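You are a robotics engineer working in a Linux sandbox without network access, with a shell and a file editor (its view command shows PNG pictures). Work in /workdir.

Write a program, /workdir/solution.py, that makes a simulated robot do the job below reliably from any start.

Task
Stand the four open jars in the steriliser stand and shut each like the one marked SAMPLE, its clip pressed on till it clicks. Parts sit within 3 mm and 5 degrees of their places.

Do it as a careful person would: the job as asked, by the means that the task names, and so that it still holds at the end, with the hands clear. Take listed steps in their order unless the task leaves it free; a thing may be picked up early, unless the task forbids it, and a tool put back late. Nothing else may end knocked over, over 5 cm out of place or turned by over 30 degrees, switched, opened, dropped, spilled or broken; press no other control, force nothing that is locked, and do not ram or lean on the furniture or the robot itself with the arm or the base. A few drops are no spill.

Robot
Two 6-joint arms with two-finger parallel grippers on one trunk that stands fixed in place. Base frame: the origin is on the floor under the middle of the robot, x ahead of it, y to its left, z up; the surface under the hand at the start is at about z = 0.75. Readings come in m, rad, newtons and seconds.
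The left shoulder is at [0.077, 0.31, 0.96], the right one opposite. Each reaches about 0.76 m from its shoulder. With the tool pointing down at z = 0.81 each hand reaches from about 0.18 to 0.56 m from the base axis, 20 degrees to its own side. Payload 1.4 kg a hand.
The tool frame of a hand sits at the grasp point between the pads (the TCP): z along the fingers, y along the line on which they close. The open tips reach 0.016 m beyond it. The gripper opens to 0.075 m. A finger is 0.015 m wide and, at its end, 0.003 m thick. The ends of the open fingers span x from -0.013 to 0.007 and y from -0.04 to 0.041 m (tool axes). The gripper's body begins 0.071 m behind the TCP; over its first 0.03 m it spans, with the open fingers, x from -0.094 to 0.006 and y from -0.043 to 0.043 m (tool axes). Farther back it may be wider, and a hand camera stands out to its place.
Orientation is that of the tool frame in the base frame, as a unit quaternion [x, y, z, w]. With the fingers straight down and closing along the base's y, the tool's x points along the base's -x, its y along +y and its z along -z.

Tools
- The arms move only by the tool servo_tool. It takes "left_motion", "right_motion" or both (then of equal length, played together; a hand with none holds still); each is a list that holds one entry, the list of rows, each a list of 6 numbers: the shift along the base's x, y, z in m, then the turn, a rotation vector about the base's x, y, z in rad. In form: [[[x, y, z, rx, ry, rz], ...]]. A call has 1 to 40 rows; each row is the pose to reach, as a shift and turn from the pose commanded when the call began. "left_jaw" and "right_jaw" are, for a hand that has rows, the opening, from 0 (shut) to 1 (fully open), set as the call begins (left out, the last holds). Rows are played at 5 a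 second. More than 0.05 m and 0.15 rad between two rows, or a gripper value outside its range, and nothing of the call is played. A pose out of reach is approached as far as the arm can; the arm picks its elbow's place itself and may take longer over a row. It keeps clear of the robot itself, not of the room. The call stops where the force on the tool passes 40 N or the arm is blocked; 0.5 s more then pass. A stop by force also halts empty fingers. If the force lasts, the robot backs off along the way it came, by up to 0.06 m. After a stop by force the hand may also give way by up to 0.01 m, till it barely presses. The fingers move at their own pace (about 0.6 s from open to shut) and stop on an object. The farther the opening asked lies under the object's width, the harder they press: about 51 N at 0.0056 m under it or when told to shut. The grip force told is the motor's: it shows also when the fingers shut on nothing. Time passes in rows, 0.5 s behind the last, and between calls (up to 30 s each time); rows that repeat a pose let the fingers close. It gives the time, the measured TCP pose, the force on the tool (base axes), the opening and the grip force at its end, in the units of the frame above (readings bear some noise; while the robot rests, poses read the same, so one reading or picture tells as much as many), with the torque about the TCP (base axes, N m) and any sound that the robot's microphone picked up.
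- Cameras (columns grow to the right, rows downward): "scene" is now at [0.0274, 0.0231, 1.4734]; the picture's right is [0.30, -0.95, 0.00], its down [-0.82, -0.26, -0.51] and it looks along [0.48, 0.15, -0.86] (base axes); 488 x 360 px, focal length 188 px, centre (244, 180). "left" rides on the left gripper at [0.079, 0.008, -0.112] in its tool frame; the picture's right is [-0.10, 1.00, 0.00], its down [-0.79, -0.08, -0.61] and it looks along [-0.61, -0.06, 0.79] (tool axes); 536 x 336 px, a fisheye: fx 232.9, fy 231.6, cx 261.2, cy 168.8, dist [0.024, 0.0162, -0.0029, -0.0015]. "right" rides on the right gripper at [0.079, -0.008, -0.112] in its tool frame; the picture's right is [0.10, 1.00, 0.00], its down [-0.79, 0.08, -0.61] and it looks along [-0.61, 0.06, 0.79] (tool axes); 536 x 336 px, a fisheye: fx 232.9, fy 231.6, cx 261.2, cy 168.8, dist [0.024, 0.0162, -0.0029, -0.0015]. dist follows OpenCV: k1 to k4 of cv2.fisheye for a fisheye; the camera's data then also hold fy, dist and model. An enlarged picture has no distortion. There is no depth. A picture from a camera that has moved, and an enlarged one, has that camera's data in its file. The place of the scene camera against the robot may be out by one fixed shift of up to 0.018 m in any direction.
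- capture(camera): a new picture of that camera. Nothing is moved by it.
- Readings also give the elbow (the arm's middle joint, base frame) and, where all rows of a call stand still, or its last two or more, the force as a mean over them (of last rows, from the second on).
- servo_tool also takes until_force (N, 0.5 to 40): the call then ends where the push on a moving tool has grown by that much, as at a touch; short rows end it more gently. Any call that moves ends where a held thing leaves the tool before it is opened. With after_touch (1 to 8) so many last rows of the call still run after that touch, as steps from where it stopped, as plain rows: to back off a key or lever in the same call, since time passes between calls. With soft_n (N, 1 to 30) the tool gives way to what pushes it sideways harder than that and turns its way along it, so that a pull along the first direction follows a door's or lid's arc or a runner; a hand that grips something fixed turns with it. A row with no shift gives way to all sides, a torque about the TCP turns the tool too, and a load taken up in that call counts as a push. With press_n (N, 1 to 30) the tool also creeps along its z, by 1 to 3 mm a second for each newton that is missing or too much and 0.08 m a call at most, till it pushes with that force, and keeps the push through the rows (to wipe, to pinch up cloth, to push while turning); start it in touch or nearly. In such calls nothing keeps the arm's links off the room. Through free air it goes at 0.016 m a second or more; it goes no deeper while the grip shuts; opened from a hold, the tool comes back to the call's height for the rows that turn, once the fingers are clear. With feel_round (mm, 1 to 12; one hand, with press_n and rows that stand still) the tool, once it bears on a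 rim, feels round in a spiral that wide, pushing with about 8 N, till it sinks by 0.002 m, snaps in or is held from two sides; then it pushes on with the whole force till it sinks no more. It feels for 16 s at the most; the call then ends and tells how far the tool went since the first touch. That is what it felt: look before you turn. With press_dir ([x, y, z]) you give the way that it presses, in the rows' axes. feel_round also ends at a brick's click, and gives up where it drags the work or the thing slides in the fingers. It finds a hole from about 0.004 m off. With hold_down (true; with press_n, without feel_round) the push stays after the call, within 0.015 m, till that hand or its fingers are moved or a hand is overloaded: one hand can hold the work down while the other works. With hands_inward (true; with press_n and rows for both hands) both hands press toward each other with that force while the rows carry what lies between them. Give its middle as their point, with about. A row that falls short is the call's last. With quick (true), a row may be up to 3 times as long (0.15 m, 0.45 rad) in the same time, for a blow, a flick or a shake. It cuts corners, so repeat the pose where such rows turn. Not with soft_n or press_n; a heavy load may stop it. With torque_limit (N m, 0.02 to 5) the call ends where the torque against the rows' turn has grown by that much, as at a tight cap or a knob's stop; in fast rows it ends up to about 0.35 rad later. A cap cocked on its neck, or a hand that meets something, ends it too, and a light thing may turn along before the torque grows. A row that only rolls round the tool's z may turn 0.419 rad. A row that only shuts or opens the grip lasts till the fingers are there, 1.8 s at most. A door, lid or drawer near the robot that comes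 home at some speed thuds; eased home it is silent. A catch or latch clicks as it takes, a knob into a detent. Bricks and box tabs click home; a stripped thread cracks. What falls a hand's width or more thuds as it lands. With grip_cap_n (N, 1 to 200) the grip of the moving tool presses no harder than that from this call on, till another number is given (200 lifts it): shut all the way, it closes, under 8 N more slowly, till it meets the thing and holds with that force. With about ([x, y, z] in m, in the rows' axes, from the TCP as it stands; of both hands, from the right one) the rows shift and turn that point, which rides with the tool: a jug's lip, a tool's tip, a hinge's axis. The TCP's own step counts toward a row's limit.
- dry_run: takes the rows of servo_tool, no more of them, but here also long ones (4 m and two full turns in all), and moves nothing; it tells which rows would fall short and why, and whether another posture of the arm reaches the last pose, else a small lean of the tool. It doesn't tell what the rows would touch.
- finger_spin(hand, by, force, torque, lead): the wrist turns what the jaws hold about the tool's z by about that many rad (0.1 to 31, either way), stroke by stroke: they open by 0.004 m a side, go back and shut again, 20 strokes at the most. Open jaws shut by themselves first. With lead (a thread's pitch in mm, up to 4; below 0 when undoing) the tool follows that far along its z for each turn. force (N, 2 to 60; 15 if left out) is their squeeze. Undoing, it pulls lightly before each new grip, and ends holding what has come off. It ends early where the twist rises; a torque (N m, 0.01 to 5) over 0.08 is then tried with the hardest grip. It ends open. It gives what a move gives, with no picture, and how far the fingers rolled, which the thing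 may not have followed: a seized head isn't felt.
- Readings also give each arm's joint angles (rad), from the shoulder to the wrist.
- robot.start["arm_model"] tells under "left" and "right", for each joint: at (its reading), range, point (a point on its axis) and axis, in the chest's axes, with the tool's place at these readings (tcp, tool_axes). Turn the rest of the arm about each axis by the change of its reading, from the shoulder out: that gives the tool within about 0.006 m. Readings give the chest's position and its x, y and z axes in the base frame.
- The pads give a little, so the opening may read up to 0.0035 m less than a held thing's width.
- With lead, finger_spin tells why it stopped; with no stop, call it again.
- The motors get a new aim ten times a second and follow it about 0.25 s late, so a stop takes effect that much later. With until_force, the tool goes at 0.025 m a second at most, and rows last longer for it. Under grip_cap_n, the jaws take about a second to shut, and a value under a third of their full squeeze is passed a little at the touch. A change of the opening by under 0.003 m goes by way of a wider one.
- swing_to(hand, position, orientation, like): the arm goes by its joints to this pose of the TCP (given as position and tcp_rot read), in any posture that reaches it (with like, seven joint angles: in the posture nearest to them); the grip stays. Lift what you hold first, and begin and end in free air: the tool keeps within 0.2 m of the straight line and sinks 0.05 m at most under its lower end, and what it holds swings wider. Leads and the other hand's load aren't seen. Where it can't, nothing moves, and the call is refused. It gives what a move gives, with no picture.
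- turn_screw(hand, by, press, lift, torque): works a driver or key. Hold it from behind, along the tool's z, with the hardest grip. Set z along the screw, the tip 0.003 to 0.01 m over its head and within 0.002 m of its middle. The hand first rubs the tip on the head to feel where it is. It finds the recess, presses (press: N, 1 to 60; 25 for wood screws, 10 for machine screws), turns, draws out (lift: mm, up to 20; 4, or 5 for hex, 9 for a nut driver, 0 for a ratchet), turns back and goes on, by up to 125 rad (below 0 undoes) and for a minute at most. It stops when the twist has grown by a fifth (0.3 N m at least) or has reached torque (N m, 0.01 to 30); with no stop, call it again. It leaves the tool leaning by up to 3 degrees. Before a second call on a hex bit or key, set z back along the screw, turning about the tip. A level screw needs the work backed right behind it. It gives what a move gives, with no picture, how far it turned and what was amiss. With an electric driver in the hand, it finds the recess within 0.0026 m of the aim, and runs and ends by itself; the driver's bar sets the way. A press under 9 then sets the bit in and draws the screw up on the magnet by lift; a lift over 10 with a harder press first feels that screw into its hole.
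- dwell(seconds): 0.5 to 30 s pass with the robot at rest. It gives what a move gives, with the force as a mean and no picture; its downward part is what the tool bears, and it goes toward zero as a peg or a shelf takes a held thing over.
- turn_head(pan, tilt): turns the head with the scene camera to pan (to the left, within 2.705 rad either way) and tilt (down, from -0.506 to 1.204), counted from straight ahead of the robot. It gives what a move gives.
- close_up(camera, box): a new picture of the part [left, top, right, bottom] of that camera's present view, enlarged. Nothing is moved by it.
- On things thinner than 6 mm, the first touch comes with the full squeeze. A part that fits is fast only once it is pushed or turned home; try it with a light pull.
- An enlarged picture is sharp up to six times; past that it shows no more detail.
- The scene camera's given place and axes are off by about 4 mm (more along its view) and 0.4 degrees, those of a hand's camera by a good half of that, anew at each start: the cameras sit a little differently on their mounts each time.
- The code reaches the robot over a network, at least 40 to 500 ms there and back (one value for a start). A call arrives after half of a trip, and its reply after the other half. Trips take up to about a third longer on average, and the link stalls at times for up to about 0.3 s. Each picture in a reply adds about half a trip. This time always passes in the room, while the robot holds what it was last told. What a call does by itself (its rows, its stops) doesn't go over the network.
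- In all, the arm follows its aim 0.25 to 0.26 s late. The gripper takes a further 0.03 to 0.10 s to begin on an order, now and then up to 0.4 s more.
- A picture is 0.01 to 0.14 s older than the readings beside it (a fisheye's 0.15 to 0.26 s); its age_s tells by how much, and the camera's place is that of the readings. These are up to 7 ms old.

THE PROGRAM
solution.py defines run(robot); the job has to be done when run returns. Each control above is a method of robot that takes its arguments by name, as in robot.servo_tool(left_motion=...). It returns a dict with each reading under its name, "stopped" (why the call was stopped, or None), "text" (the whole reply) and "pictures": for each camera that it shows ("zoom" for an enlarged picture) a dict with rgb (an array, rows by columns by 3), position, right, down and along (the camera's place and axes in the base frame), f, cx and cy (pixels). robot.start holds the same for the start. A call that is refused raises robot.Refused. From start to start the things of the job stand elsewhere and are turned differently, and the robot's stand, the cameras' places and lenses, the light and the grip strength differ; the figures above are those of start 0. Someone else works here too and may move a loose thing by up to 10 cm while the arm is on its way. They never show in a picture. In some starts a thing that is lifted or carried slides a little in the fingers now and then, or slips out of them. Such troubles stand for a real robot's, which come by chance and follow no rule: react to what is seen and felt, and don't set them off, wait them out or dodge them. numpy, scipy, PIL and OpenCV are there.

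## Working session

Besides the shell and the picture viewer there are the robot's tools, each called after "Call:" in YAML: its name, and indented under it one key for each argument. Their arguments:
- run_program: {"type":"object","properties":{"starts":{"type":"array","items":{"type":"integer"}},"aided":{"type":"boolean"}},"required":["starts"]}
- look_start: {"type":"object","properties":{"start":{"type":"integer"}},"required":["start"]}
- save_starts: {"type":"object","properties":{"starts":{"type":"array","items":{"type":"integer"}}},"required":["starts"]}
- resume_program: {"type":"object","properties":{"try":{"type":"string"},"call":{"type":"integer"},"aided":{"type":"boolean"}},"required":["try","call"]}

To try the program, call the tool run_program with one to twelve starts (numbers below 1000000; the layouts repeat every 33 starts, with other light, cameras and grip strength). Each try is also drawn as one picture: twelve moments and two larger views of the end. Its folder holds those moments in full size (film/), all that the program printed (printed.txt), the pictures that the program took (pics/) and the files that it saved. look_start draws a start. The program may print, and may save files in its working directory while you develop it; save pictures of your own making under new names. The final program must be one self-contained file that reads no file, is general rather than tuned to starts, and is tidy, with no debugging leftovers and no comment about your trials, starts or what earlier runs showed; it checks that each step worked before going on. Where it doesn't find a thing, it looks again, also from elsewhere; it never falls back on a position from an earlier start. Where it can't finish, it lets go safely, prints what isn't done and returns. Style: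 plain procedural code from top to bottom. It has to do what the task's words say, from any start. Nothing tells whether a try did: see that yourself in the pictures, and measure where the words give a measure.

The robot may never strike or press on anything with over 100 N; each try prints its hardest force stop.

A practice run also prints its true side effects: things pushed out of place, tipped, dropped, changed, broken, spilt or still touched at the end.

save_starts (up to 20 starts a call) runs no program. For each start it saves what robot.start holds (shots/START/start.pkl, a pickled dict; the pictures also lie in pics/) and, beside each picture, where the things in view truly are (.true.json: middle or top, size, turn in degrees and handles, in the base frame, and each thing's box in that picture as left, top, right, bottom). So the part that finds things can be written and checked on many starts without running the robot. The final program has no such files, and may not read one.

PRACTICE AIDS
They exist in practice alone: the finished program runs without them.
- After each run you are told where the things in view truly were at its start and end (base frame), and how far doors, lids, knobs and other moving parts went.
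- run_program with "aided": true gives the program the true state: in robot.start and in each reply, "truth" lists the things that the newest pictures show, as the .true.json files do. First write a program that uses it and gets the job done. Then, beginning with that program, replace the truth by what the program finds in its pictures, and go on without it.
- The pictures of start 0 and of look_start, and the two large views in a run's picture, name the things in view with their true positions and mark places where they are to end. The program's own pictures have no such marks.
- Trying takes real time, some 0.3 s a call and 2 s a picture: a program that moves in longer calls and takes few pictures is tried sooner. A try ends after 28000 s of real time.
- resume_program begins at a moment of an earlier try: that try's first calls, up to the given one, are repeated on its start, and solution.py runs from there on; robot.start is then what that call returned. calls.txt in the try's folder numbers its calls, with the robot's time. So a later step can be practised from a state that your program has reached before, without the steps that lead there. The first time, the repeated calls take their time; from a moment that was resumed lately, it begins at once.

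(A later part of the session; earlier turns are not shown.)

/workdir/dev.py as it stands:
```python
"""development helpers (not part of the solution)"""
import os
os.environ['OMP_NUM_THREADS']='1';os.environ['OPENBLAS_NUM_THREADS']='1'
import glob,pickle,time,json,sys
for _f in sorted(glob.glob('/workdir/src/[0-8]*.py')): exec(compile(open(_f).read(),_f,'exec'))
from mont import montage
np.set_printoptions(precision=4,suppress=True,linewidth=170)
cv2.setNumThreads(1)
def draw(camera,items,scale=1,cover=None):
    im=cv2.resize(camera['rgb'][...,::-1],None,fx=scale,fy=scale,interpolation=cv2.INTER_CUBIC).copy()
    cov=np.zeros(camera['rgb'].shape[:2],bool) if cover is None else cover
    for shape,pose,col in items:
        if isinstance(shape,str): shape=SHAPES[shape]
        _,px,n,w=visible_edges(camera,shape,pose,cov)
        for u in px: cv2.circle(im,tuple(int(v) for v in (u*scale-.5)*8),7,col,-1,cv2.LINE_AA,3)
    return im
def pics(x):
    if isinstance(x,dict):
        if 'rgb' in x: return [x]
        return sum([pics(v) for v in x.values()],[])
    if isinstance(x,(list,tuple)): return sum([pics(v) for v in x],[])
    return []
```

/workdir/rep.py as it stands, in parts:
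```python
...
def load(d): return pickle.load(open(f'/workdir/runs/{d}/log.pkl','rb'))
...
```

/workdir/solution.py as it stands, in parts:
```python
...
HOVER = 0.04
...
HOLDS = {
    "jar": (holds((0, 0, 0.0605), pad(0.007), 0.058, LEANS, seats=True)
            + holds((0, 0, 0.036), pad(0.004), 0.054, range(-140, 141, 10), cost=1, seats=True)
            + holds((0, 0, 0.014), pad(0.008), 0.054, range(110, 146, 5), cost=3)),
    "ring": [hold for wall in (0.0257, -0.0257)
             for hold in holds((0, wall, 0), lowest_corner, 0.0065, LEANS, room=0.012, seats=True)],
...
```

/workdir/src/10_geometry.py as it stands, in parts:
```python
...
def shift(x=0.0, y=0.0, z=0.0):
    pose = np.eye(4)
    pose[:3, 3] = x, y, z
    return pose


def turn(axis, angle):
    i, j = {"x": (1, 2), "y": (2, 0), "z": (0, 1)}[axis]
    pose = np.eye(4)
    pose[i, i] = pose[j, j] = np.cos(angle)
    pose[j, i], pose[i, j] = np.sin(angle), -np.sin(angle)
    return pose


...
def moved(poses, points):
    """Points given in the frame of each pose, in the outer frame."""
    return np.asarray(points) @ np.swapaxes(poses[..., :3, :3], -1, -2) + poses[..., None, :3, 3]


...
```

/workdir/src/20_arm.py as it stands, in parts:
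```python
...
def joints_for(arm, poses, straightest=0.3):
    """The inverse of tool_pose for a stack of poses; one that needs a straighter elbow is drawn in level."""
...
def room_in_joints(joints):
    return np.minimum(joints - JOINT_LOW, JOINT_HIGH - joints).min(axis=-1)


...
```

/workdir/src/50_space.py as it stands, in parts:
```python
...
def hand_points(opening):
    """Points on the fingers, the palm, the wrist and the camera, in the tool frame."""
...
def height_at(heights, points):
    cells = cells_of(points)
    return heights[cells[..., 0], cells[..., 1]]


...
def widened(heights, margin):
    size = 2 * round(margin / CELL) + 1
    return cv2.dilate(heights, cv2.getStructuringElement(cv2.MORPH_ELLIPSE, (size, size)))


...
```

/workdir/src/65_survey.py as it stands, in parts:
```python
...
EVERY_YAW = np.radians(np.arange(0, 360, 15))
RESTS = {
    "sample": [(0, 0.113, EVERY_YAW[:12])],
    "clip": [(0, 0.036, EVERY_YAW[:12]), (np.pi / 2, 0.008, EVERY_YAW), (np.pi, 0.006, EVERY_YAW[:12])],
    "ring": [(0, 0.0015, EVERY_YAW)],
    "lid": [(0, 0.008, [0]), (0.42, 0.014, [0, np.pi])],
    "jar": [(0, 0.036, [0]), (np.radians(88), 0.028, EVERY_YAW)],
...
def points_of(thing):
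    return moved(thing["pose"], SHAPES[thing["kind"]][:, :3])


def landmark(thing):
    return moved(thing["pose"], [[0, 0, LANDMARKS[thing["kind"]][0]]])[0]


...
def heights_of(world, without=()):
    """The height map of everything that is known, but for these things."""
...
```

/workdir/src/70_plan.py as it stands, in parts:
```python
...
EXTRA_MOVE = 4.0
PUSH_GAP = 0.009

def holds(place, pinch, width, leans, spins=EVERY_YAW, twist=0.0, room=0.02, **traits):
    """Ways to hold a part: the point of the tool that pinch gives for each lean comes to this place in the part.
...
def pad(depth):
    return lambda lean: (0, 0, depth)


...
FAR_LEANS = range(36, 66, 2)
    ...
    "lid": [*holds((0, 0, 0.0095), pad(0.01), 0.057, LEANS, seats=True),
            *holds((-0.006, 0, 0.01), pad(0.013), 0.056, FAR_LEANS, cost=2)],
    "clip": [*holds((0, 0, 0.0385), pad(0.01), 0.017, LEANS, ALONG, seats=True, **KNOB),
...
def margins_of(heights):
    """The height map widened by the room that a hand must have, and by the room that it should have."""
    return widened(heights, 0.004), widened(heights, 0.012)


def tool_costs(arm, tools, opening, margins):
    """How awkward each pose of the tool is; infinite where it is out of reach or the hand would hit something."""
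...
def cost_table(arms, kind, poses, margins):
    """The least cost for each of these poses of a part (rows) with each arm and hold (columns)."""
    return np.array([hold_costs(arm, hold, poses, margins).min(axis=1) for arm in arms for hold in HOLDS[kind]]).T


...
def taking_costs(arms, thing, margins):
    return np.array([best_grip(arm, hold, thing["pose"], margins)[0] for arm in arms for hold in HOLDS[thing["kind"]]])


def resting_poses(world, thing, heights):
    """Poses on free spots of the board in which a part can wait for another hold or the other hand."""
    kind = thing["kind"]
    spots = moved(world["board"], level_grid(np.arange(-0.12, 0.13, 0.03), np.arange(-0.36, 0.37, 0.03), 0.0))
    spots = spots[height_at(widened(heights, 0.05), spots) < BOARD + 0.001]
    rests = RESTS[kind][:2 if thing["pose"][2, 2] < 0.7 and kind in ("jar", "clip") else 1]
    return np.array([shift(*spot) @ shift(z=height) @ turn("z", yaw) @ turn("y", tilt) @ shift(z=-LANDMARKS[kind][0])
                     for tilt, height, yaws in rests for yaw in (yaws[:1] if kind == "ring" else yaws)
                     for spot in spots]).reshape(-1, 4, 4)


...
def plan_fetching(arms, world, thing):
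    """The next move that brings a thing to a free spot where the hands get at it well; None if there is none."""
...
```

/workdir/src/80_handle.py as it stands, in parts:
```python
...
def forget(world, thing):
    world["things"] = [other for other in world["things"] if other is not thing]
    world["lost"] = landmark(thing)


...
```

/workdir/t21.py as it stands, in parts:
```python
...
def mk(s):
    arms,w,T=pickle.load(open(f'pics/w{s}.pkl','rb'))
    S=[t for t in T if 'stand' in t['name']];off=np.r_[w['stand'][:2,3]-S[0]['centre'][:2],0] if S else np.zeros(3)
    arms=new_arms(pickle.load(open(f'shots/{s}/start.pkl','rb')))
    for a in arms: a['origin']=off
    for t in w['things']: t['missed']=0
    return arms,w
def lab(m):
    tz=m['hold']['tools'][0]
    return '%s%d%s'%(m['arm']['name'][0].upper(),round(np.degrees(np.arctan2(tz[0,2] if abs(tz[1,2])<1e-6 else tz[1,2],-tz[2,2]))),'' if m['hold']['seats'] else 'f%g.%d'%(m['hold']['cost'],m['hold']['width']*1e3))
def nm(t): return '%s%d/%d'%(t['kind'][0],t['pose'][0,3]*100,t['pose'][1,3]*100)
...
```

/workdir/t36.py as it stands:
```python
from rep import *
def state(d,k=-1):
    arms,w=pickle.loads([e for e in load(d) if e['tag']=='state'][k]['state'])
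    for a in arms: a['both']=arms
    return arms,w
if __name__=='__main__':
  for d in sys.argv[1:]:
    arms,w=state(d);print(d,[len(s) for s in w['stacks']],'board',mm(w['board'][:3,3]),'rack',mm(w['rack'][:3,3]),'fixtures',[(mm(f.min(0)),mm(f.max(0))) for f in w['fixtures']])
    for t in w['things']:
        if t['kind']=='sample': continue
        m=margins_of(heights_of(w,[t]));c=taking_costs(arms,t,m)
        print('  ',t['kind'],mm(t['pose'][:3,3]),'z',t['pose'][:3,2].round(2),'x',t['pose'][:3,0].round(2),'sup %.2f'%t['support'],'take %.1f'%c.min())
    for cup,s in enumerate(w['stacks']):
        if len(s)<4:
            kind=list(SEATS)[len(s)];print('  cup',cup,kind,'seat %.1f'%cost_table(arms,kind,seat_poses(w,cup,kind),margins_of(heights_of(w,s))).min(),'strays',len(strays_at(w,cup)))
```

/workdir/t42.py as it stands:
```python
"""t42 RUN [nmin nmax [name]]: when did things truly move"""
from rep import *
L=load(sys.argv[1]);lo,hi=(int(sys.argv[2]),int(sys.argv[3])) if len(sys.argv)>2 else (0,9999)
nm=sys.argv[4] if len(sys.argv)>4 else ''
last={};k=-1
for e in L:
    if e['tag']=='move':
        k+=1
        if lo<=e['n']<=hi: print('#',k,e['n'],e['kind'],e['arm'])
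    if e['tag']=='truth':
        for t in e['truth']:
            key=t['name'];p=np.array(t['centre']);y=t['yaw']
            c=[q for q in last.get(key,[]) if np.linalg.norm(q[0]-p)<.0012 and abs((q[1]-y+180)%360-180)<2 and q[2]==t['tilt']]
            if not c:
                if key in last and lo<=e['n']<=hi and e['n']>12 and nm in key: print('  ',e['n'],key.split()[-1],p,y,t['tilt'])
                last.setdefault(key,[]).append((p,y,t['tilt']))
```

```bash
cd /workdir && cat > t48.py <<'E'
# take costs against the margin: t48.py layout name
from t21 import *
s=int(sys.argv[1]);arms,w=mk(s)
for t in w['things']:
    if nm(t) in sys.argv[2:]:
      for m in (.004,.002,0):
        h=heights_of(w,w['things']);tk=taking_costs(arms,t,(widened(h,m),widened(h,.012)));H=HOLDS[t['kind']]
        print(nm(t),m,[(lab({'arm':arms[i//len(H)],'hold':H[i%len(H)]}),round(float(tk[i]),1)) for i in np.argsort(tk)[:5] if np.isfinite(tk[i])])
E
python3 t48.py 14 l69/2; python3 t48.py 26 c70/5; python3 t48.py 12 c74/4 l74/-15; python3 - <<'E'
import pickle
s=pickle.load(open('/workdir/shots/0/start.pkl','rb'))
for j in s['arm_model']['left']['joints'] if 'joints' in s['arm_model']['left'] else [s['arm_model']['left']]: print(j)
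E
diff /tmp/src_bak2/50_space.py src/50_space.py; diff /tmp/src_bak2/65_survey.py src/65_survey.py
```

```text
l69/2 0.004 []
l69/2 0.002 []
l69/2 0 []
c70/5 0.004 [('L90f5.12', 7.7), ('R90f5.12', 9.5)]
c70/5 0.002 [('L90f5.12', 7.7), ('R90f5.12', 9.5)]
c70/5 0 [('L56', 6.9), ('L56f3.17', 7.5), ('L90f5.12', 7.7), ('L54f3.17', 8.4), ('R90f5.12', 9.5)]
c74/4 0.004 [('L90f5.12', 7.9)]
c74/4 0.002 [('L90f5.12', 7.9)]
c74/4 0 [('L90f5.12', 7.9), ('L90f5.12', 10.4)]
l74/-15 0.004 []
l74/-15 0.002 []
l74/-15 0 [('R48f2.56', 7.0)]
{'at': [-0.52447, 0.10577, 0.0, 1.58528, 1.46067, 1.58581, -0.50841], 'range': [[-2.58309, 3.01942], [-1.53589, 2.05949], [0.0, 0.0], [0.03491, 3.05433], [-1.53589, 1.53589], [0.03491, 3.10669], [-2.05949, 2.05949]], 'point': [[0.06, 0.3, -0.0409], [0.0773, 0.31, 0.0], [0.0773, 0.31, 0.0], [0.1015, 0.324, 0.2625], [0.3182, 0.4493, 0.2927], [0.3518, 0.4688, 0.2183], [0.317, 0.4493, 0.1834]], 'axis': [[0.0, 0.0, -1.0], [-0.5007, 0.8656, 0.0], [0.0, 0.0, 0.0], [-0.5007, 0.8656, 0.0], [-0.5007, 0.8656, 0.0], [0.8656, 0.5007, -0.0102], [0.0163, -0.0079, 0.9998]], 'slides': [False, False, False, False, False, False, False], 'tcp': [0.2709, 0.4496, 0.0531], 'tool_axes': [[-0.9997, -0.0159, 0.0162], [-0.0158, 0.9998, 0.0082], [-0.0163, 0.0079, -0.9998]]}
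21,22c21,24
<     palm = [(x, y, -0.062) for x in (-0.094, -0.044, 0.006) for y in (-0.045, -0.015, 0.015, 0.045)]
<     wrist = [(x, y, z) for x in (-0.075, -0.013) for y in (-0.03, 0.03) for z in (-0.11, -0.16, -0.24)]
---
>     palm = [(x, y, -0.062) for x in (-0.094, -0.069, -0.044, -0.019, 0.006) for y in (-0.045, -0.015, 0.015, 0.045)]
>     body = [(x, y, -0.088) for x in (-0.094, -0.069, -0.044, -0.019, 0.006) for y in (-0.043, 0.043)]
>     wrist = [(-0.044 + x, y, z) for x, y in ((-0.031, 0), (0, -0.031), (0, 0.031), (0.031, -0.02), (0.031, 0.02))
>              for z in (-0.115, -0.15, -0.24)]
24c26
<     return np.r_[finger_points(opening, 1), finger_points(opening, -1), palm, wrist, camera]
---
>     return np.r_[finger_points(opening, 1), finger_points(opening, -1), palm, body, wrist, camera]
215c215
<                    moved(corner @ shift(x=0.103), box_corners(0.003, 0.023, 0, 0.04))]
---
>                    moved(corner @ shift(x=0.103), box_corners(0.009, 0.024, 0, 0.04))]
```

```bash
cd /workdir && cat > t49.py <<'E'
# what blocks the reachable holds: t49.py layout name
from t21 import *
s=int(sys.argv[1]);arms,w=mk(s)
for t in w['things']:
    if nm(t) in sys.argv[2:]:
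        h=widened(heights_of(w,w['things'] if t['kind']!='sample' else []),.002);R=[]
        for a in arms:
            for H in HOLDS[t['kind']]:
                tools=t['pose']@H['tools'];j=joints_for(a,tools);ok=(np.minimum(room_in_joints(j),room_in_joints(joints_for(a,shift(z=HOVER)@tools)))>.06)&(tools[:,2,2]<-.4)
                hp=hand_points(H['opening'])
                for T in tools[ok]:
                    p=moved(T,hp);c=p[:,2]-height_at(h,p);k=np.argmin(c);R.append((c[k],lab({'arm':a,'hold':H}),hp[k].round(3),p[k].round(3),(c<0).sum(),np.degrees(np.arctan2(T[1,2],T[0,2])).round()))
        R.sort(key=lambda r:-r[0]);print(nm(t),'stand',w['stand'][:2,3].round(3))
        for r in R[:6]: print('  %.4f'%r[0],*r[1:])
E
python3 t49.py 14 l69/2; python3 t49.py 12 l74/-15; python3 t42.py 026_start80 120 150 2>&1 | tail -8 | cut -c1-200
```

```text
l69/2 stand [0.512 0.147]
  -0.0154 R52f2.56 [ 0.11  -0.024 -0.118] [ 0.535 -0.042  0.747] 6 16.0
  -0.0155 R52f2.56 [ 0.11  -0.024 -0.118] [ 0.559 -0.082  0.747] 6 30.0
  -0.0190 L46f2.56 [ 0.11  -0.024 -0.118] [0.534 0.094 0.768] 5 -28.0
  -0.0213 R54f2.56 [ 0.11  -0.024 -0.118] [ 0.536 -0.041  0.741] 6 16.0
  -0.0214 R54f2.56 [ 0.11  -0.024 -0.118] [ 0.559 -0.081  0.741] 6 30.0
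  -0.0214 R54f2.56 [ 0.11   0.024 -0.118] [ 0.558 -0.08   0.741] 6 45.0
l74/-15 stand [0.571 0.164]
  -0.0178 R48f2.56 [ 0.085 -0.024 -0.1  ] [ 0.601 -0.175  0.768] 4 1.0
  -0.0179 R48f2.56 [ 0.085 -0.024 -0.1  ] [ 0.612 -0.212  0.768] 5 15.0
  -0.0185 R54f2.56 [ 0.11  -0.024 -0.118] [ 0.572 -0.128  0.743] 6 -14.0
  -0.0227 R50f2.56 [ 0.085 -0.024 -0.1  ] [ 0.601 -0.175  0.763] 4 1.0
  -0.0229 R50f2.56 [ 0.085 -0.024 -0.1  ] [ 0.612 -0.212  0.763] 5 15.0
  -0.0245 R56f2.56 [ 0.11  -0.024 -0.118] [ 0.573 -0.128  0.738] 6 -14.0
   125 lid [0.665 0.078 0.757] 172.0 0
# 2 135 lid left
```

```bash
cd /workdir && cat rep.py | head -70; python3 t42.py 026_start80 0 160 2>&1 | cut -c1-160 | head -20; python3 rep.py 026_start80 0 3 2>&1 | cut -c1-220 | head -40
```

```text
"""rep.py RUN [from_move to_move] : what a logged try did"""
from dev import *
import zlib
def load(d): return pickle.load(open(f'/workdir/runs/{d}/log.pkl','rb'))
def cam_of(L,n,tag='pic'):
    e=[e for e in L if e['tag']==tag and e['n']==n][0];return dict(e['cam'],rgb=cv2.imdecode(e['png'],1)[...,::-1].copy())
def cover_of(f,c): return np.zeros(c['rgb'].shape[:2],bool) if f['cover'] is None else np.unpackbits(np.frombuffer(zlib.decompress(f['cover']),np.uint8))[:c['rgb'].shape[0]*c['rgb'].shape[1]].reshape(c['rgb'].shape[:2]).astype(bool)
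def mm(v): return '('+' '.join('%.1f'%(x*1e3) for x in v[:3])+('|'+' '.join('%.1f'%np.degrees(x) for x in v[3:]) if len(v)>3 else '')+')'
def lean(h): return np.degrees(np.arctan2(h[0,2] if abs(h[1,2])<1e-6 else h[1,2],-h[2,2]))
def show(d,ns,out='pics/m.png',cols=4,scale=.75,plain=False):
    L=load(d);ims=[]
    for n in ns:
        c=cam_of(L,n);im=c['rgb'][...,::-1].copy()
        for f,col in zip([] if plain else [e for e in L if e['tag']=='fit' and e['pic']==n],((255,255,0),(0,255,0),(255,0,255),(0,255,255))):
            im=draw(dict(c,rgb=im[...,::-1],pose=f.get('campose',c['pose'])),[(f['kind'] or f['shape'],f['pose'],col)],cover=cover_of(f,c))
        ims.append(im[::-1,::-1].copy())
    montage(ims,out,cols,scale,[str(n) for n in ns])
def report(d,a=0,b=99,plays=False):
    L=load(d);k=-1;line='';quiet=False;last=None
    for e in L:
        t=e['tag']
        if t=='move': k+=1
        if not a<=max(k,0)<=b: continue
        if t=='move': print('\n#%d n%d t%d %s %s %d° %s->%s %s cost %.1f cpu %.0f'%(k,e['n'],e['t'],e['kind'],e['arm'],lean(e['hold']),(e['pose'][:3,3]*1e3).round(),(e['goal'][:3,3]*1e3).round(),'SEAT' if e['final'] else 'rest',e['cost'],e['cpu']))
        elif t=='in' and e['f']=='search': quiet=True
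        elif t=='out' and e['f']=='search': quiet=False
        elif t=='fit' and e['by']!='sight_stand' and not quiet and (e['pic'],e['by'])!=last: last=e['pic'],e['by'];print('  fit%d %s %s %.2f %s'%(e['pic'],e['by'],e['kind'],e['support'],mm(step_between(e['guess'],e['pose']))))
        elif t=='creep': tg=e['target'];line='  creep '+mm(e['start'][:3])
        elif t=='play' and e['by']=='creep': line+=' '+mm(step_between(e['tip'],tg)[:3])
        elif t=='play' and (plays or e['by']=='press_home'): print('  play',e['n'],e['by'],e['rows'],mm(e['tip'][:3,3]),(e['lag']*1e3).round(),'w%.1f'%(e['opening']*1e3),e['load'])
        elif t=='crept': print(line,'rot',np.degrees(e['miss'][3:]).round(1))
        elif t=='call' and (e['stopped'] or e['snd']): print('  !!',e['n'],e['stopped'],e['snd'])
        elif t=='out': print('  ',e['f'],e['r'])
        elif t=='took': print('  took',e['ok'],'%.1f'%(e['opening']*1e3))
        elif t=='put': print('  put',e['ok'],mm(e['pose'][:3,3]),mm(e['off']) if 'off' in e else '')
        elif t=='holes': print('  holes',e['pic'],e['step'] if e['step'] is None else mm(e['step']))
def brief(d):
    L=load(d);out=[];k=-1
    for e in L:
        t=e['tag']
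        if t=='move': k+=1;out.append('%d %s%s%d%s'%(k,e['kind'][0].upper(),e['arm'][0],round(lean(e['hold'])),'' if e['final'] else '~'))
        elif t=='call' and (e['stopped'] or (e['snd'] and e['snd']!=['heard: snap'])):
            w='[%d %s %s]'%(e['n'],(e['stopped'] or '')[:70],' '.join(e['snd']))
            if out: out[-1]+=w
            else: out.append(w)
        elif out and t=='out' and (e['f'] in('square_up','search','anchor','draw_near') or e['f']=='lower' and not e['r']): out[-1]+=' '+{'square_up':'SQ','search':'SEARCH','anchor':'ANCH','lower':'re','draw_near':'DRAW'}[e['f']]
        elif t=='took' and not e['ok']: out[-1]+=' NOTAKE'
        elif t=='put': out[-1]+=(' %.1f'%(np.linalg.norm(e['off'][:2])*1e3) if np.linalg.norm(e['off'])<.02 else '')+('' if e['ok'] else ' NOPUT')
    arms,world=pickle.loads([e for e in L if e['tag']=='state'][-1]['state'])
    print(d,'t%d'%L[-1]['t'],[len(s) for s in world['stacks']],'loose',[t['kind'] for t in world['things'] if t['kind']!='sample'],'|','|'.join(o for o in out if len(sys.argv)>3 or any(w in o for w in('NO','[','re re','SQ SQ','SEARCH','ANCH'))or '.' in o and float(o.split()[-1])>2.2)[:700],'moves',k+1)
if sys.argv[1:2]==['b']:
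    for d in sorted(glob.glob('/workdir/runs/%s*'%sys.argv[2])):
        try: brief(os.path.basename(d))
        except Exception as x: print(d,repr(x))
elif __name__=='__main__': report(sys.argv[1],*map(int,sys.argv[2:]))
# 0 91 lid left
   103 lid [0.679 0.049 0.757] 173.0 0
# 1 113 lid left
   125 lid [0.665 0.078 0.757] 172.0 0
# 2 135 lid left
   152 lid [0.66  0.091 0.764] -174.0 14
# 3 157 jar left
  fit20 mount_by_fingertips None 0.94 (0.4 0.4 0.3|0.0 0.0 0.0)
   calibrate True
  fit55 mount_by_fingertips None 0.93 (-2.1 -0.3 -1.4|0.0 0.0 0.0)
   calibrate True

#0 n91 t186 lid left 45° [686.  30. 751.]->[670.  88. 751.] rest cost 19.2 cpu 5
  fit96 refit lid 0.65 (0.6 -0.1 0.8|-1.5 1.3 0.2)
  creep (2.2 1.9 -33.8) (0.9 -1.1 -6.8) (0.4 -0.3 -1.2) rot [0.3 0.2 0.8]
  fit103 refit lid 0.64 (0.4 -5.6 1.6|0.2 -0.2 -0.0)
   draw_near False

#1 n113 t252 lid left 35° [674.  52. 752.]->[662.  95. 752.] rest cost 16.1 cpu 4
  fit118 refit lid 0.64 (-1.0 0.5 -1.4|0.4 0.2 0.2)
  creep (-0.5 0.9 -36.5) (1.1 -1.3 -6.6) (1.0 -0.2 -0.9) rot [ 0.3 -0.5 -0. ]
  fit125 refit lid 0.58 (-6.8 12.9 1.5|0.3 -0.2 0.0)
   draw_near True

#2 n135 t302 lid left 42° [659.  80. 752.]->[343. 207. 762.] rest cost 6.6 cpu 3
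  fit140 refit lid 0.51 (-0.1 0.7 -1.2|-0.5 0.0 -0.3)
  creep (0.3 1.1 -36.0) (-0.2 -0.0 -10.6) (1.5 0.5 -0.9) (1.0 -0.2 -1.8) rot [ 0.1 -0.5  0. ]
  took True 56.7
  !! 146 stopped in row 10 (left hand): the held thing left the tool; the commanded pose is now the measured one []
  put False (649.3 84.8 882.4) (105.1 -14.3 49.9)

#3 n157 t352 jar left 20° [524. 417. 762.]->[544.  99. 765.] SEAT cost 1.4 cpu 3
  fit162 refit jar 0.49 (0.2 3.5 -1.2|1.7 -0.7 -1.6)
  creep (0.0 1.7 -43.4) (-0.1 0.7 -9.9) (0.7 -1.3 1.5) rot [ 0.3 -0.9 -0.8]
  took True 57.0
  holes 172 (-0.0 -0.8 1.7|-0.3 -0.2 0.0)
  fit172 held_part jar 0.51 (0.5 -0.4 0.0|-0.5 -0.7 0.0)
  creep (0.6 -0.4 -16.7) (1.1 -0.0 -0.6) (0.9 -0.0 -0.9) (-1.0 0.8 -1.2) (-0.3 0.9 -0.9) (-1.0 -0.4 -1.2) (-0.9 -0.1 -1.1) rot [ 1.5  1.7 -1.8]
  creep (-0.9 -0.1 -22.6) (1.7 -0.0 -6.9) (1.7 -0.5 -1.7) (-1.5 0.8 -2.4) (0.1 0.1 2.4) rot [ 1.2  0.3 -1.7]
  creep (0.1 0.1 -1.6) (0.0 -0.0 -1.2) rot [ 1.2  0.3 -1.8]
   lower True
  holes 189 (0.2 -0.1 0.8|-0.2 -0.4 -0.1)
  fit189 stack_foot None 0.48 (-0.6 1.0 0.2|0.0 0.0 0.0)
  fit189 refit jar 0.47 (0.0 -0.0 0.2|-0.1 -0.1 -0.7)
  put True (543.6 100.0 765.4) (-0.6 1.0 0.4)
```

```bash
cd /workdir && for d in $(ls runs | grep -E '^02[3-6]'); do python3 - $d <<'E'
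import sys,pickle,numpy as np
d=sys.argv[1]
try: L=pickle.load(open(f'/workdir/runs/{d}/log.pkl','rb'))
except Exception: sys.exit()
k=-1
for i,e in enumerate(L):
    if e['tag']=='move': k+=1;m=e
    if e['tag']=='out' and e['f']=='draw_near':
        f=[x for x in L[:i] if x['tag']=='fit'][-1]
        print(d,k,m['arm'],(m['pose'][:3,3]*1e3).round(),(m['goal'][:2,3]*1e3).round(),'->',(f['pose'][:3,3]*1e3).round(),round(f['support'],2),e['r'])
E
done; sed -n '/^def plan_drawing/,/^def plan_fetching/p' /tmp/src_bak2/70_plan.py; ls runs | tail -32 | tr '\n' ' '
```

```text
026_start67 1 right [697. -27. 751.] [681. -85.] -> [671. -52. 754.] 0.09 False
026_start67 2 right [697. -27. 751.] [681. -85.] -> [684. -55. 758.] 0.08 False
026_start67 3 right [697. -27. 751.] [681. -85.] -> [679. -51. 758.] 0.12 False
026_start67 4 right [699. -29. 751.] [677. -68.] -> [699. -29. 751.] 0.64 False
026_start67 5 left [699. -29. 751.] [676. -68.] -> [696. -29. 753.] 0.63 False
026_start67 6 right [696. -29. 753.] [680. -87.] -> [683. -54. 756.] 0.06 False
026_start67 7 right [697. -27. 751.] [682. -53.] -> [682. -41. 751.] 0.65 True
026_start80 0 left [686.  30. 751.] [670.  88.] -> [674.  52. 752.] 0.64 False
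026_start80 1 left [674.  52. 752.] [662.  95.] -> [659.  80. 752.] 0.58 True
026_start80 17 left [652.  93. 757.] [641. 104.] -> [652.  93. 759.] 0.54 False
026_start80 20 right [646.  84. 757.] [626.   7.] -> [651.  94. 756.] 0.57 False
026_start80 21 left [651.  94. 757.] [651.  34.] -> [660.  68. 756.] 0.08 True
026_start80 25 left [662.  56. 750.] [662.  34.] -> [667.  48. 753.] 0.63 False
026_start80 26 left [667.  48. 753.] [667.  33.] -> [668.  47. 753.] 0.63 False
026_start80 27 left [668.  47. 753.] [664.  33.] -> [669.  47. 752.] 0.62 False
026_start80 28 right [669.  47. 752.] [661.  34.] -> [668.  49. 748.] 0.69 False
def plan_drawing(arms, world, lid):
    """The move that slides a lid over level ground to where a hold reaches it; None if there is none."""
    heights = heights_of(world, [lid])
    margins, rim = margins_of(heights), points_of(lid)[::5]
    ways = [turn("z", yaw)[:3, 0] * length for yaw in EVERY_YAW for length in (0.015, 0.022, 0.03, 0.045, 0.06, 0.08)]
    ways = [way for way in ways
            if height_at(heights, rim + np.linspace(0, way, 5)[:, None]).max() < lid["pose"][2, 3] + 0.006]
    if not ways:
        return None
    slides = np.array([shift(*way) for way in ways])
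    onward = cost_table(arms, "lid", slides @ lid["pose"], margins).min(axis=1) + 10 * np.linalg.norm(ways, axis=1)
    moves = []
    for arm, hold in product(arms, DRAWING):
        cost, tool, _ = best_grip(arm, hold, lid["pose"], margins)
        costs = cost + tool_costs(arm, slides @ tool, 0.0, margins) + 2 * onward
        moves.append({"cost": costs.min(), "thing": lid, "arm": arm, "hold": hold,
                      "goal": slides[np.argmin(costs)] @ lid["pose"], "final": False})
    return min((move for move in moves if np.isfinite(move["cost"])), key=lambda move: move["cost"], default=None)


def plan_fetching(arms, world, thing):
022_start38 023_start1 023_start11 023_start12 023_start14 023_start15 023_start17 023_start21 023_start24 023_start25 023_start26 023_start27 023_start28 024_start22 024_start23 024_start29 024_start30 024_start31 024_start32 025_start32 026_start66 026_start67 026_start70 026_start71 026_start72 026_start76 026_start77 026_start78 026_start80 026_start89 026_start92 026_start98 
```

```bash
cd /workdir && cat > t50.py <<'E'
from t21 import *
arms,w=mk(14)
lid=[t for t in w['things'] if nm(t)=='l69/2'][0];clip=[t for t in w['things'] if nm(t)=='c70/-3'][0]
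for k in range(2):
    for i in range(4):
        t0=time.time();m=plan_fetching(arms,w,lid)
        print(k,m and (m['arm']['name'],m['cost'],m['hold']['width'],m['goal'][:3,3].round(3),(lid['pose']@m['hold']['tools'][0])[:3].round(2).tolist()),time.time()-t0)
        if not m: break
        lid['pose']=m['goal']
        if m['hold']['width']: break
    forget(w,clip)
E
python3 t50.py
```

```text
0 None 2.304295063018799
1 None 2.768552780151367
```

```bash
cd /workdir && cat > t50.py <<'E'
from t21 import *
arms,w=mk(14)
lid=[t for t in w['things'] if nm(t)=='l69/2'][0];clip=[t for t in w['things'] if nm(t)=='c70/-3'][0]
forget(w,clip);print(lid['pose'][:3,3])
heights, pose = heights_of(w, [lid]), lid["pose"]
margins, with_lid, rim = margins_of(heights), margins_of(heights_of(w)), points_of(lid)[::5]
for yaw in EVERY_YAW:
    way=turn("z", yaw)[:3, 0];lengths = np.arange(0.01, 0.12, 0.01)
    level = height_at(heights, rim + np.outer(lengths, way)[:, None]).max(axis=1) < landmark(lid)[2]
    lengths = lengths[np.cumprod(level) > 0]
    goals = np.reshape([shift(*way * length) @ pose for length in lengths], (-1, 4, 4))
    onward = cost_table(arms, "lid", goals, margins).min(axis=1)
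    o=[]
    for arm in arms:
        b=[np.inf,np.inf,np.inf]
        for push in PUSHES:
            tools = shift(*-way * (0.029 + PUSH_GAP)) @ pose @ push["tools"]
            c=tool_costs(arm, tools, 0.0, with_lid);c2=tool_costs(arm, shift(*way * (.02+PUSH_GAP)) @ tools, 0.0, margins)
            b=np.minimum(b,[c.min(),c2.min(),(c+c2).min()])
        o.append(b.round(1))
    print(round(np.degrees(yaw)),onward.round(0),*o)
E
python3 t50.py
```

```text
[0.6997 0.0276 0.7514]
0 [inf inf inf inf inf inf inf inf inf inf inf] [4.5 4.9 inf] [5.  3.3 9.4]
15 [inf inf inf inf inf inf inf inf inf inf inf] [7.1 5.  inf] [4.6 3.3 8.5]
30 [inf inf inf inf inf inf inf inf inf inf inf] [7.2 5.  inf] [4.6 3.3 8.5]
45 [inf inf inf inf inf inf inf inf inf inf inf] [inf 3.6 inf] [4.7 3.3 8.5]
60 [inf inf inf inf inf inf inf inf inf inf inf] [inf  3. inf] [5.6 3.4 inf]
75 [inf inf inf inf inf inf inf inf inf inf inf] [inf  3. inf] [inf 3.7 inf]
90 [inf inf inf inf inf inf 10.  9.  9.  5.  5.] [inf  3. inf] [inf 3.7 inf]
105 [inf inf inf  6.  5.  5.  5.  5.  5.] [inf  3. inf] [inf 3.7 inf]
120 [inf inf  6.  5.  6.] [inf 3.1 inf] [inf 3.7 inf]
135 [inf inf  6.] [inf 3.3 inf] [inf 3.8 inf]
150 [inf inf] [inf 3.4 inf] [inf 4.1 inf]
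165 [inf inf] [inf 3.4 inf] [inf 4.3 inf]
180 [inf inf] [inf 3.4 inf] [inf 4.5 inf]
195 [inf inf] [inf 3.2 inf] [inf 4.7 inf]
210 [inf inf] [inf  3. inf] [inf 4.7 inf]
225 [inf inf inf] [inf 3.3 inf] [inf 4.6 inf]
240 [inf inf inf inf  9.] [inf 3.2 inf] [inf 4.5 inf]
255 [inf inf inf  7.  4.  4.  4.  3.  2.] [inf 3.2 inf] [inf 4.2 inf]
270 [inf inf inf  7.  6.  5.  5.  4.  4.  3.  3.] [inf 3.2 inf] [inf  4. inf]
285 [inf inf inf inf inf inf inf inf inf inf inf] [inf  4. inf] [inf 3.7 inf]
300 [inf inf inf inf inf inf inf inf inf inf inf] [inf 4.4 inf] [inf 3.7 inf]
315 [inf inf inf inf inf inf inf inf inf inf inf] [ 6.4  4.4 11. ] [inf 3.7 inf]
330 [inf inf inf inf inf inf inf inf inf inf inf] [6.2 4.4 inf] [inf 3.7 inf]
345 [inf inf inf inf inf inf inf inf inf inf inf] [5.4 4.3 inf] [inf 3.4 inf]
```

```bash
cd /workdir && cat > t50.py <<'E'
from t21 import *
for s,name in ((14,'l69/2'),(12,'l74/-15'),(1,None)):
  arms,w=mk(s)
  lid=[t for t in w['things'] if nm(t)==name or not name and t['kind']=='lid' and t['pose'][0,3]>.66][0]
  others=sorted([t for t in w['things'] if t is not lid and t['kind']!='sample'],key=lambda t:np.linalg.norm(landmark(t)-landmark(lid)))
  for k in range(6):
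    m=plan_fetching(arms,w,lid)
    print(s,k,m and (m['arm']['name'],round(m['cost'],1),m['hold']['width'],m['goal'][:3,3].round(3),(lid['pose']@m['hold']['tools'][0])[:3].round(2).tolist()),'next',nm(others[k]),np.linalg.norm(landmark(others[k])-landmark(lid)).round(2))
    if m: break
    forget(w,others[k])
E
python3 t50.py
```

```text
14 0 None next c70/-3 0.07
14 1 None next c55/-2 0.16
14 2 None next c48/-1 0.22
14 3 None next j69/26 0.23
14 4 None next c46/-11 0.28
14 5 None next j63/34 0.33
12 0 None next c74/4 0.2
12 1 None next c57/-2 0.22
12 2 None next c72/14 0.31
12 3 None next l40/-11 0.34
12 4 None next c40/-18 0.35
12 5 None next j73/30 0.45
1 0 ('right', np.float64(9.1), 0.056, array([ 0.371, -0.087,  0.762]), [[-0.66, -0.0, 0.76, 0.69], [0.0, 1.0, 0.01, -0.02], [-0.76, 0.01, -0.66, 0.77]]) next j70/6 0.09
```

```bash
cd /workdir && cat > t50.py <<'E'
from t21 import *
arms,w=mk(14)
lid=[t for t in w['things'] if nm(t)=='l69/2'][0];w['things']=[t for t in w['things'] if t is lid or t['kind']=='sample'];pose=lid['pose']
h=margins_of(heights_of(w))[0];print(arms[0]['origin'])
for a,yaw in ((arms[1],105),(arms[1],90),(arms[0],270),(arms[0],255)):
    way=turn("z", np.radians(yaw))[:3, 0];R=[]
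    for n,H in enumerate(PUSHES):
        tools=shift(*-way * (0.029 + PUSH_GAP)) @ pose@H['tools'];j=joints_for(a,tools);ok=(np.minimum(room_in_joints(j),room_in_joints(joints_for(a,shift(z=HOVER)@tools)))>.06)&(tools[:,2,2]<-.4)
        hp=hand_points(0)
        for T in tools[ok]:
            p=moved(T,hp);c=p[:,2]-height_at(h,p);k=np.argmin(c);R.append((c[k],n//8,20+n%8*5,hp[k].round(3),p[k].round(3),(c<0).sum(),np.degrees(np.arctan2(T[1,2],T[0,2])).round()))
    R.sort(key=lambda r:-r[0]);print(a['name'],yaw)
    for r in R[:4]: print('  %.4f'%r[0],*r[1:])
E
python3 t50.py
```

```text
[0.0103 0.0026 0.    ]
right 105
  -0.0097 1 40 [-0.006  0.     0.015] [ 0.705 -0.005  0.758] 6 44.0
  -0.0113 0 50 [ 0.11  -0.024 -0.118] [ 0.548 -0.077  0.751] 9 16.0
  -0.0114 0 50 [ 0.11  -0.024 -0.118] [ 0.571 -0.117  0.751] 6 30.0
  -0.0115 2 40 [ 0.006 -0.003  0.015] [ 0.706 -0.003  0.756] 9 2.0
right 90
  -0.0097 1 40 [-0.006  0.     0.015] [ 0.695 -0.007  0.758] 4 44.0
  -0.0097 1 45 [-0.006  0.     0.015] [ 0.695 -0.007  0.758] 4 44.0
  -0.0098 1 50 [-0.006  0.     0.015] [ 0.695 -0.007  0.758] 4 45.0
  -0.0098 2 50 [0.006 0.    0.015] [ 0.695 -0.007  0.758] 3 45.0
left 270
  -0.0079 2 40 [-0.006  0.003  0.015] [0.696 0.06  0.76 ] 4 -42.0
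  -0.0081 2 35 [-0.006  0.003  0.015] [0.696 0.06  0.76 ] 4 -41.0
  -0.0098 2 35 [-0.006  0.     0.015] [0.696 0.061 0.758] 6 -26.0
  -0.0099 1 40 [0.006 0.    0.015] [0.696 0.061 0.758] 4 -27.0
left 255
  -0.0098 2 35 [-0.006  0.     0.015] [0.705 0.06  0.758] 6 -41.0
  -0.0099 2 40 [-0.006  0.     0.015] [0.705 0.06  0.758] 6 -42.0
  -0.0099 2 45 [-0.006  0.     0.015] [0.704 0.06  0.758] 9 -42.0
  -0.0115 1 35 [0.006 0.003 0.015] [0.706 0.058 0.756] 11 2.0
```

```bash
cd /workdir && python3 - <<'E'
import re
p='src/70_plan.py';s=open(p).read()
s=s.replace('PUSH_GAP = 0.009','PUSH_GAP = 0.014')
s=s.replace('*holds((-0.006, 0, 0.01), pad(0.013), 0.056, FAR_LEANS, cost=2)]','*holds((-0.006, 0, 0.01), pad(0.013), 0.056, FAR_LEANS[:9], np.radians(np.arange(0, 360, 5)), cost=2)]')
s=s.replace('rests = RESTS[kind][:2 if thing["pose"][2, 2] < 0.7 and kind in ("jar", "clip") else 1]','rests = RESTS[kind][:2 if kind == "clip" or kind == "jar" and thing["pose"][2, 2] < 0.7 else 1]')
open(p,'w').write(s)
E
cat > t50.py <<'E'
from t21 import *
for s,name in ((14,'l69/2'),(12,'l74/-15'),(12,'c74/4'),(26,'c70/5')):
  arms,w=mk(s)
  lid=[t for t in w['things'] if nm(t)==name][0]
  others=sorted([t for t in w['things'] if t is not lid and t['kind']!='sample'],key=lambda t:np.linalg.norm(landmark(t)-landmark(lid)))
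  for k in range(4):
    t0=time.time();m=plan_fetching(arms,w,lid)
    print(s,k,m and (lab(m),round(m['cost'],1),m['goal'][:3,2:].round(3).T.tolist(),(lid['pose']@m['hold']['tools'][0])[:3,2:].round(2).T.tolist()),'next',nm(others[k]),np.linalg.norm(landmark(others[k])-landmark(lid)).round(2),'%.0fs'%(time.time()-t0))
    if m: break
    forget(w,others[k])
E
python3 t50.py
```

```text
14 0 None next c70/-3 0.07 2s
14 1 ('L-12f0.0', np.float64(22.5), [[-0.043, -0.026, 0.999], [0.691, -0.006, 0.751]], [[0.65, -0.15, -0.74], [0.7, 0.07, 0.77]]) next c55/-2 0.16 3s
12 0 None next c74/4 0.2 2s
12 1 None next c57/-2 0.22 2s
12 2 None next c72/14 0.31 2s
12 3 None next l40/-11 0.34 2s
12 0 ('L90f5.12', np.float64(23.9), [[-0.707, 0.707, 0.0], [0.445, -0.012, 0.77]], [[-0.77, 0.64, 0.01], [0.76, 0.04, 0.79]]) next c72/14 0.11 3s
26 0 ('R90f5.12', np.float64(25.9), [[-0.866, -0.5, 0.0], [0.394, 0.039, 0.77]], [[0.99, 0.15, 0.02], [0.69, 0.05, 0.79]]) next c66/-11 0.17 2s
```

```bash
cd /workdir && python3 t49.py 12 l74/-15; python3 t48.py 12 l74/-15; python3 - <<'E'
from t21 import *
arms,w=mk(12);print(arms[1]['origin'],[ (nm(t),t['pose'][:3,3].round(3)) for t in w['things'] if t['kind']=='sample' or nm(t)=='l74/-15'],w['board'][:3,3].round(3))
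E
```

```text
l74/-15 stand [0.571 0.164]
  -0.0071 R50f2.56 [ 0.11  -0.024 -0.118] [ 0.57  -0.159  0.755] 3 -4.0
  -0.0129 R52f2.56 [ 0.11  -0.024 -0.118] [ 0.57  -0.143  0.749] 6 -9.0
  -0.0131 R52f2.56 [ 0.11  -0.024 -0.118] [ 0.57  -0.159  0.749] 6 -4.0
  -0.0178 R48f2.56 [ 0.085 -0.024 -0.1  ] [ 0.601 -0.175  0.768] 4 1.0
  -0.0179 R48f2.56 [ 0.085 -0.024 -0.1  ] [ 0.604 -0.187  0.768] 4 5.0
  -0.0179 R48f2.56 [ 0.085 -0.024 -0.1  ] [ 0.608 -0.2    0.768] 5 10.0
l74/-15 0.004 []
l74/-15 0.002 []
l74/-15 0 [('R48f2.56', 7.0)]
[0.0107 0.004  0.    ] [('s63/-21', array([ 0.632, -0.217,  0.786])), ('l74/-15', array([ 0.749, -0.151,  0.751]))] [0.538 0.164 0.762]
```

```bash
cd /workdir && python3 - <<'E'
p='src/70_plan.py';s=open(p).read()
s=s.replace('''            *holds((-0.006, 0, 0.01), pad(0.013), 0.056, FAR_LEANS[:9], np.radians(np.arange(0, 360, 5)), cost=2)]''','''            *holds((-0.006, 0, 0.01), pad(0.013), 0.056, FAR_LEANS[:8], cost=2),
            *holds((-0.011, 0, 0.01), pad(0.013), 0.055, FAR_LEANS[4:8], np.radians(np.arange(0, 360, 5)), cost=8)]''')
open(p,'w').write(s)
E
python3 t49.py 12 l74/-15; python3 t48.py 12 l74/-15;python3 t48.py 14 l69/2
```

```text
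l74/-15 stand [0.571 0.164]
  -0.0013 R48f8.55 [ 0.11  -0.024 -0.118] [ 0.565 -0.159  0.761] 3 -4.0
  -0.0070 R50f8.55 [ 0.11  -0.024 -0.118] [ 0.565 -0.143  0.755] 3 -9.0
  -0.0073 R50f8.55 [ 0.11  -0.024 -0.118] [ 0.565 -0.159  0.755] 3 -4.0
  -0.0131 R46f8.55 [ 0.085 -0.024 -0.1  ] [ 0.599 -0.188  0.773] 1 6.0
  -0.0132 R46f8.55 [ 0.085 -0.024 -0.1  ] [ 0.614 -0.225  0.773] 3 20.0
  -0.0132 R46f8.55 [ 0.085 -0.024 -0.1  ] [ 0.603 -0.201  0.773] 2 10.0
l74/-15 0.004 [('R48f8.55', 9.9)]
l74/-15 0.002 [('R48f8.55', 9.9)]
l74/-15 0 [('R48f2.56', 7.0), ('R48f8.55', 9.1)]
l69/2 0.004 []
l69/2 0.002 []
l69/2 0 []
```

```bash
cd /workdir && python3 rep.py 026_start98 12 12 2>&1 | cut -c1-200 | head -20;  python3 rep.py 026_start98 17 18 2>&1 | cut -c1-200 | head -30; python3 t42.py 026_start98 0 2000 lid 2>&1 | grep -v '^#' | cut -c1-120 | head -20
```

```text
#12 n553 t1040 lid left -14° [ 217. -166.  761.]->[368. 202. 832.] SEAT cost 4.0 cpu 0
  fit558 refit lid 0.11 (-3.2 0.7 -1.6|0.0 -0.4 -0.0)
  took False 74.5

#17 n995 t1916 lid left -14° [ 215. -169.  760.]->[368. 202. 832.] SEAT cost 4.8 cpu 0
  fit1000 refit lid 0.10 (-2.4 -0.9 0.2|0.2 0.6 0.0)
  took False 75.0
  fit1177 refit clip 0.57 (0.9 0.4 -0.8|0.2 -0.0 -0.1)
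  fit1183 refit lid 0.54 (-0.5 -4.0 -1.4|0.4 -2.5 -0.1)

#18 n1186 t2307 lid left -20° [ 216. -169.  760.]->[368. 202. 832.] SEAT cost 5.8 cpu 0
  fit1191 refit lid 0.18 (3.9 0.9 2.5|-1.3 0.5 -0.5)
  took False 75.0
  fit1368 refit clip 0.56 (0.2 0.2 -0.6|-0.0 -0.0 -0.0)
  fit1374 refit lid 0.29 (2.9 -4.4 -1.1|-1.2 -11.5 0.2)
   119 lid [ 0.211 -0.159  0.769] 64.0 24
   452 lid [0.458 0.115 0.874] -1.0 4
   463 lid [0.459 0.111 0.875] -1.0 3
   472 lid [0.459 0.113 0.84 ] 1.0 0
   497 lid [0.458 0.207 0.877] -47.0 3
   507 lid [0.46  0.208 0.84 ] -44.0 0
   532 lid [0.363 0.112 0.871] -177.0 3
   543 lid [0.363 0.113 0.84 ] -175.0 0
   815 lid [0.458 0.208 0.84 ] -44.0 0
   899 lid [0.365 0.113 0.84 ] -171.0 0
   965 lid [0.363 0.114 0.84 ] -171.0 0
   1847 lid [0.364 0.208 0.882] 107.0 4
   1853 lid [0.363 0.208 0.875] 107.0 4
   1866 lid [0.364 0.207 0.84 ] 111.0 0
```

```bash
cd /workdir && python3 rep.py 026_start66 19 29 2>&1 | grep -E '^#|took|put|!!|refit' | cut -c1-150 | head -60; python3 t42.py 026_start66 800 3000 clip 2>&1 | cut -c1-120 | head -40
```

```text
#19 n842 t1523 clip left 40° [587. -14. 758.]->[403. 204. 819.] SEAT cost 7.3 cpu 4
  fit847 refit clip 0.63 (0.2 -1.1 0.8|-2.1 1.6 -0.9)
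  took True 22.0
  fit946 refit clip 0.28 (-3.9 4.4 3.0|5.5 6.2 -4.1)
  put False (474.4 395.8 763.8) (-26.3 192.9 -54.9)
#20 n956 t1726 clip left 20° [474. 396. 764.]->[403. 204. 819.] SEAT cost 1.3 cpu 0
  fit961 refit clip 0.18 (-2.2 -0.7 -1.8|0.4 1.5 -3.2)
  took False 37.8
#21 n970 t1746 clip left -80° [483. 396. 770.]->[ 298. -149.  770.] rest cost 12.0 cpu 6
  fit975 refit clip 0.66 (-0.8 1.0 -0.8|1.0 -0.6 -0.1)
  took True 62.1
  fit995 refit clip 0.66 (0.2 -2.3 6.5|-1.9 -0.0 1.0)
  put True (297.8 -151.2 776.5) (-103.8 -259.1 -42.2)
#22 n1005 t1815 clip right 58° [ 298. -151.  776.]->[403. 204. 819.] SEAT cost 5.7 cpu 6
  fit1010 refit clip 0.82 (-0.5 1.7 -4.3|0.6 0.7 0.9)
  took True 16.9
  !! 1093 stopped in row 5 (right hand): the arm was blocked; the commanded pose is now the measured one []
  fit1109 refit clip 0.76 (1.8 0.2 1.2|-0.1 0.4 -1.0)
  put False (273.3 -228.2 771.2) (-128.0 -336.3 -47.5)
#23 n1119 t2029 clip right 64° [ 273. -228.  771.]->[403. 204. 819.] SEAT cost 9.2 cpu 6
  fit1124 refit clip 0.71 (-0.7 0.3 -0.1|-0.5 0.6 0.2)
  fit1137 refit clip 0.72 (-0.5 -0.9 0.2|-0.2 0.2 0.5)
  fit1150 refit clip 0.72 (-0.6 -0.7 -1.6|2.8 -2.9 0.2)
  fit1163 refit clip 0.70 (-1.6 -2.8 1.1|-2.4 2.4 1.8)
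  fit1176 refit clip 0.74 (-0.5 -1.1 0.4|-0.3 0.5 0.4)
  took False 37.8
#24 n1193 t2167 clip right 64° [ 269. -233.  771.]->[403. 204. 819.] SEAT cost 10.0 cpu 6
  fit1198 refit clip 0.70 (-0.4 -0.8 0.5|-0.4 -0.2 0.4)
  fit1211 refit clip 0.74 (-0.3 -1.7 -1.1|2.7 -1.9 0.9)
  fit1224 refit clip 0.71 (-1.0 -1.5 0.8|-2.1 1.4 0.7)
  fit1237 refit clip 0.72 (-0.1 -1.3 -1.2|2.5 -2.2 0.9)
  fit1250 refit clip 0.69 (-0.9 -2.1 1.0|-2.6 2.1 0.8)
  took False 37.8
#25 n1267 t2308 clip left 58° [ 267. -241.  770.]->[403. 204. 819.] SEAT cost 9.7 cpu 6
  fit1272 refit clip 0.77 (1.1 -1.1 4.3|-0.4 0.3 0.1)
  took True 16.8
  fit1389 refit clip 0.70 (0.4 -0.0 -2.3|1.2 0.4 -0.0)
  put False (270.6 289.0 767.7) (-133.5 84.9 -51.0)
#26 n1399 t2552 clip left 59° [271. 289. 768.]->[329.   7. 762.] rest cost 9.7 cpu 6
  fit1404 refit clip 0.70 (-0.5 0.2 2.6|-0.6 0.1 0.0)
  fit1417 refit clip 0.72 (-0.2 -1.0 0.2|0.2 -0.0 0.7)
  fit1430 refit clip 0.70 (-0.8 -0.4 0.1|-0.3 0.0 0.3)
  fit1443 refit clip 0.72 (-0.4 -1.0 0.1|0.1 0.0 0.7)
  fit1456 refit clip 0.70 (-1.1 -0.7 0.1|0.1 -0.1 0.6)
  took False 37.8
#27 n1473 t2686 clip left 62° [268. 286. 770.]->[329.   7. 762.] rest cost 10.3 cpu 6
  fit1478 refit clip 0.70 (-0.3 -0.3 -1.2|1.7 -2.4 0.5)
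  fit1491 refit clip 0.74 (0.1 -0.5 -0.9|1.0 -2.0 0.3)
  fit1504 refit clip 0.70 (-0.3 -0.9 -0.6|1.0 -1.5 0.3)
  fit1517 refit clip 0.64 (-0.0 -0.2 -0.3|0.5 -0.7 0.3)
  took True 16.8
  fit1542 refit clip 0.66 (-1.6 -1.0 3.1|-3.6 6.5 -0.0)
  put False (265.4 283.3 773.3) (-138.7 79.2 -45.4)
#28 n1552 t2834 clip left 56° [265. 283. 773.]->[403. 204. 819.] SEAT cost 10.0 cpu 5
  fit1557 refit clip 0.77 (-0.1 0.1 -2.3|-1.6 1.3 0.2)
  fit1570 refit clip 0.74 (-2.0 -4.2 1.4|-1.6 2.8 1.7)
  fit1583 refit clip 0.64 (-4.3 -8.2 -1.9|2.1 -3.3 2.3)
  took False 37.8
#29 n1593 t2907 clip left 62° [258. 270. 776.]->[328. -83. 762.] rest cost 14.4 cpu 6
  fit1598 refit clip 0.74 (0.6 0.5 -4.4|3.4 -3.8 -0.1)
   813 clip [0.412 0.111 0.881] -45.0 5
   819 clip [0.413 0.11  0.889] -45.0 3
   832 clip [0.413 0.113 0.84 ] -44.0 0
# 19 842 clip left
   857 clip [0.408 0.209 0.887] 17.0 4
   863 clip [0.408 0.204 0.891] 7.0 15
   869 clip [0.405 0.209 0.89 ] 9.0 21
   889 clip [0.406 0.209 0.891] 14.0 22
   908 clip [0.409 0.21  0.892] 34.0 22
   914 clip [0.405 0.216 0.893] 32.0 3
   932 clip [0.481 0.394 0.822] 107.0 5
   937 clip [0.488 0.398 0.818] 108.0 21
   946 clip [0.472 0.394 0.77 ] 108.0 90
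# 20 956 clip left
# 21 970 clip left
   985 clip [ 0.31  -0.122  0.801] -1.0 89
   995 clip [ 0.31  -0.123  0.77 ] 2.0 90
# 22 1005 clip right
   1024 clip [0.413 0.208 0.883] -44.0 7
   1030 clip [0.414 0.204 0.889] -44.0 9
   1057 clip [0.413 0.204 0.89 ] -44.0 9
   1101 clip [ 0.303 -0.207  0.806] -48.0 81
   1109 clip [ 0.302 -0.207  0.77 ] -46.0 90
# 23 1119 clip right
   1150 clip [ 0.3   -0.208  0.77 ] -45.0 90
   1163 clip [ 0.299 -0.21   0.77 ] -44.0 90
   1176 clip [ 0.298 -0.212  0.77 ] -43.0 90
# 24 1193 clip right
   1211 clip [ 0.296 -0.214  0.77 ] -42.0 90
   1237 clip [ 0.295 -0.217  0.77 ] -40.0 90
   1250 clip [ 0.294 -0.218  0.77 ] -39.0 90
# 25 1267 clip left
   1282 clip [0.409 0.209 0.888] -135.0 6
   1296 clip [0.409 0.209 0.887] -135.0 8
   1315 clip [0.414 0.112 0.84 ] -45.0 0
   1315 clip [0.411 0.21  0.889] -135.0 9
   1328 clip [0.409 0.21  0.889] -135.0 9
   1346 clip [0.409 0.211 0.888] -135.0 9
   1364 clip [0.409 0.211 0.89 ] -135.0 9
   1381 clip [0.302 0.303 0.811] -62.0 83
```

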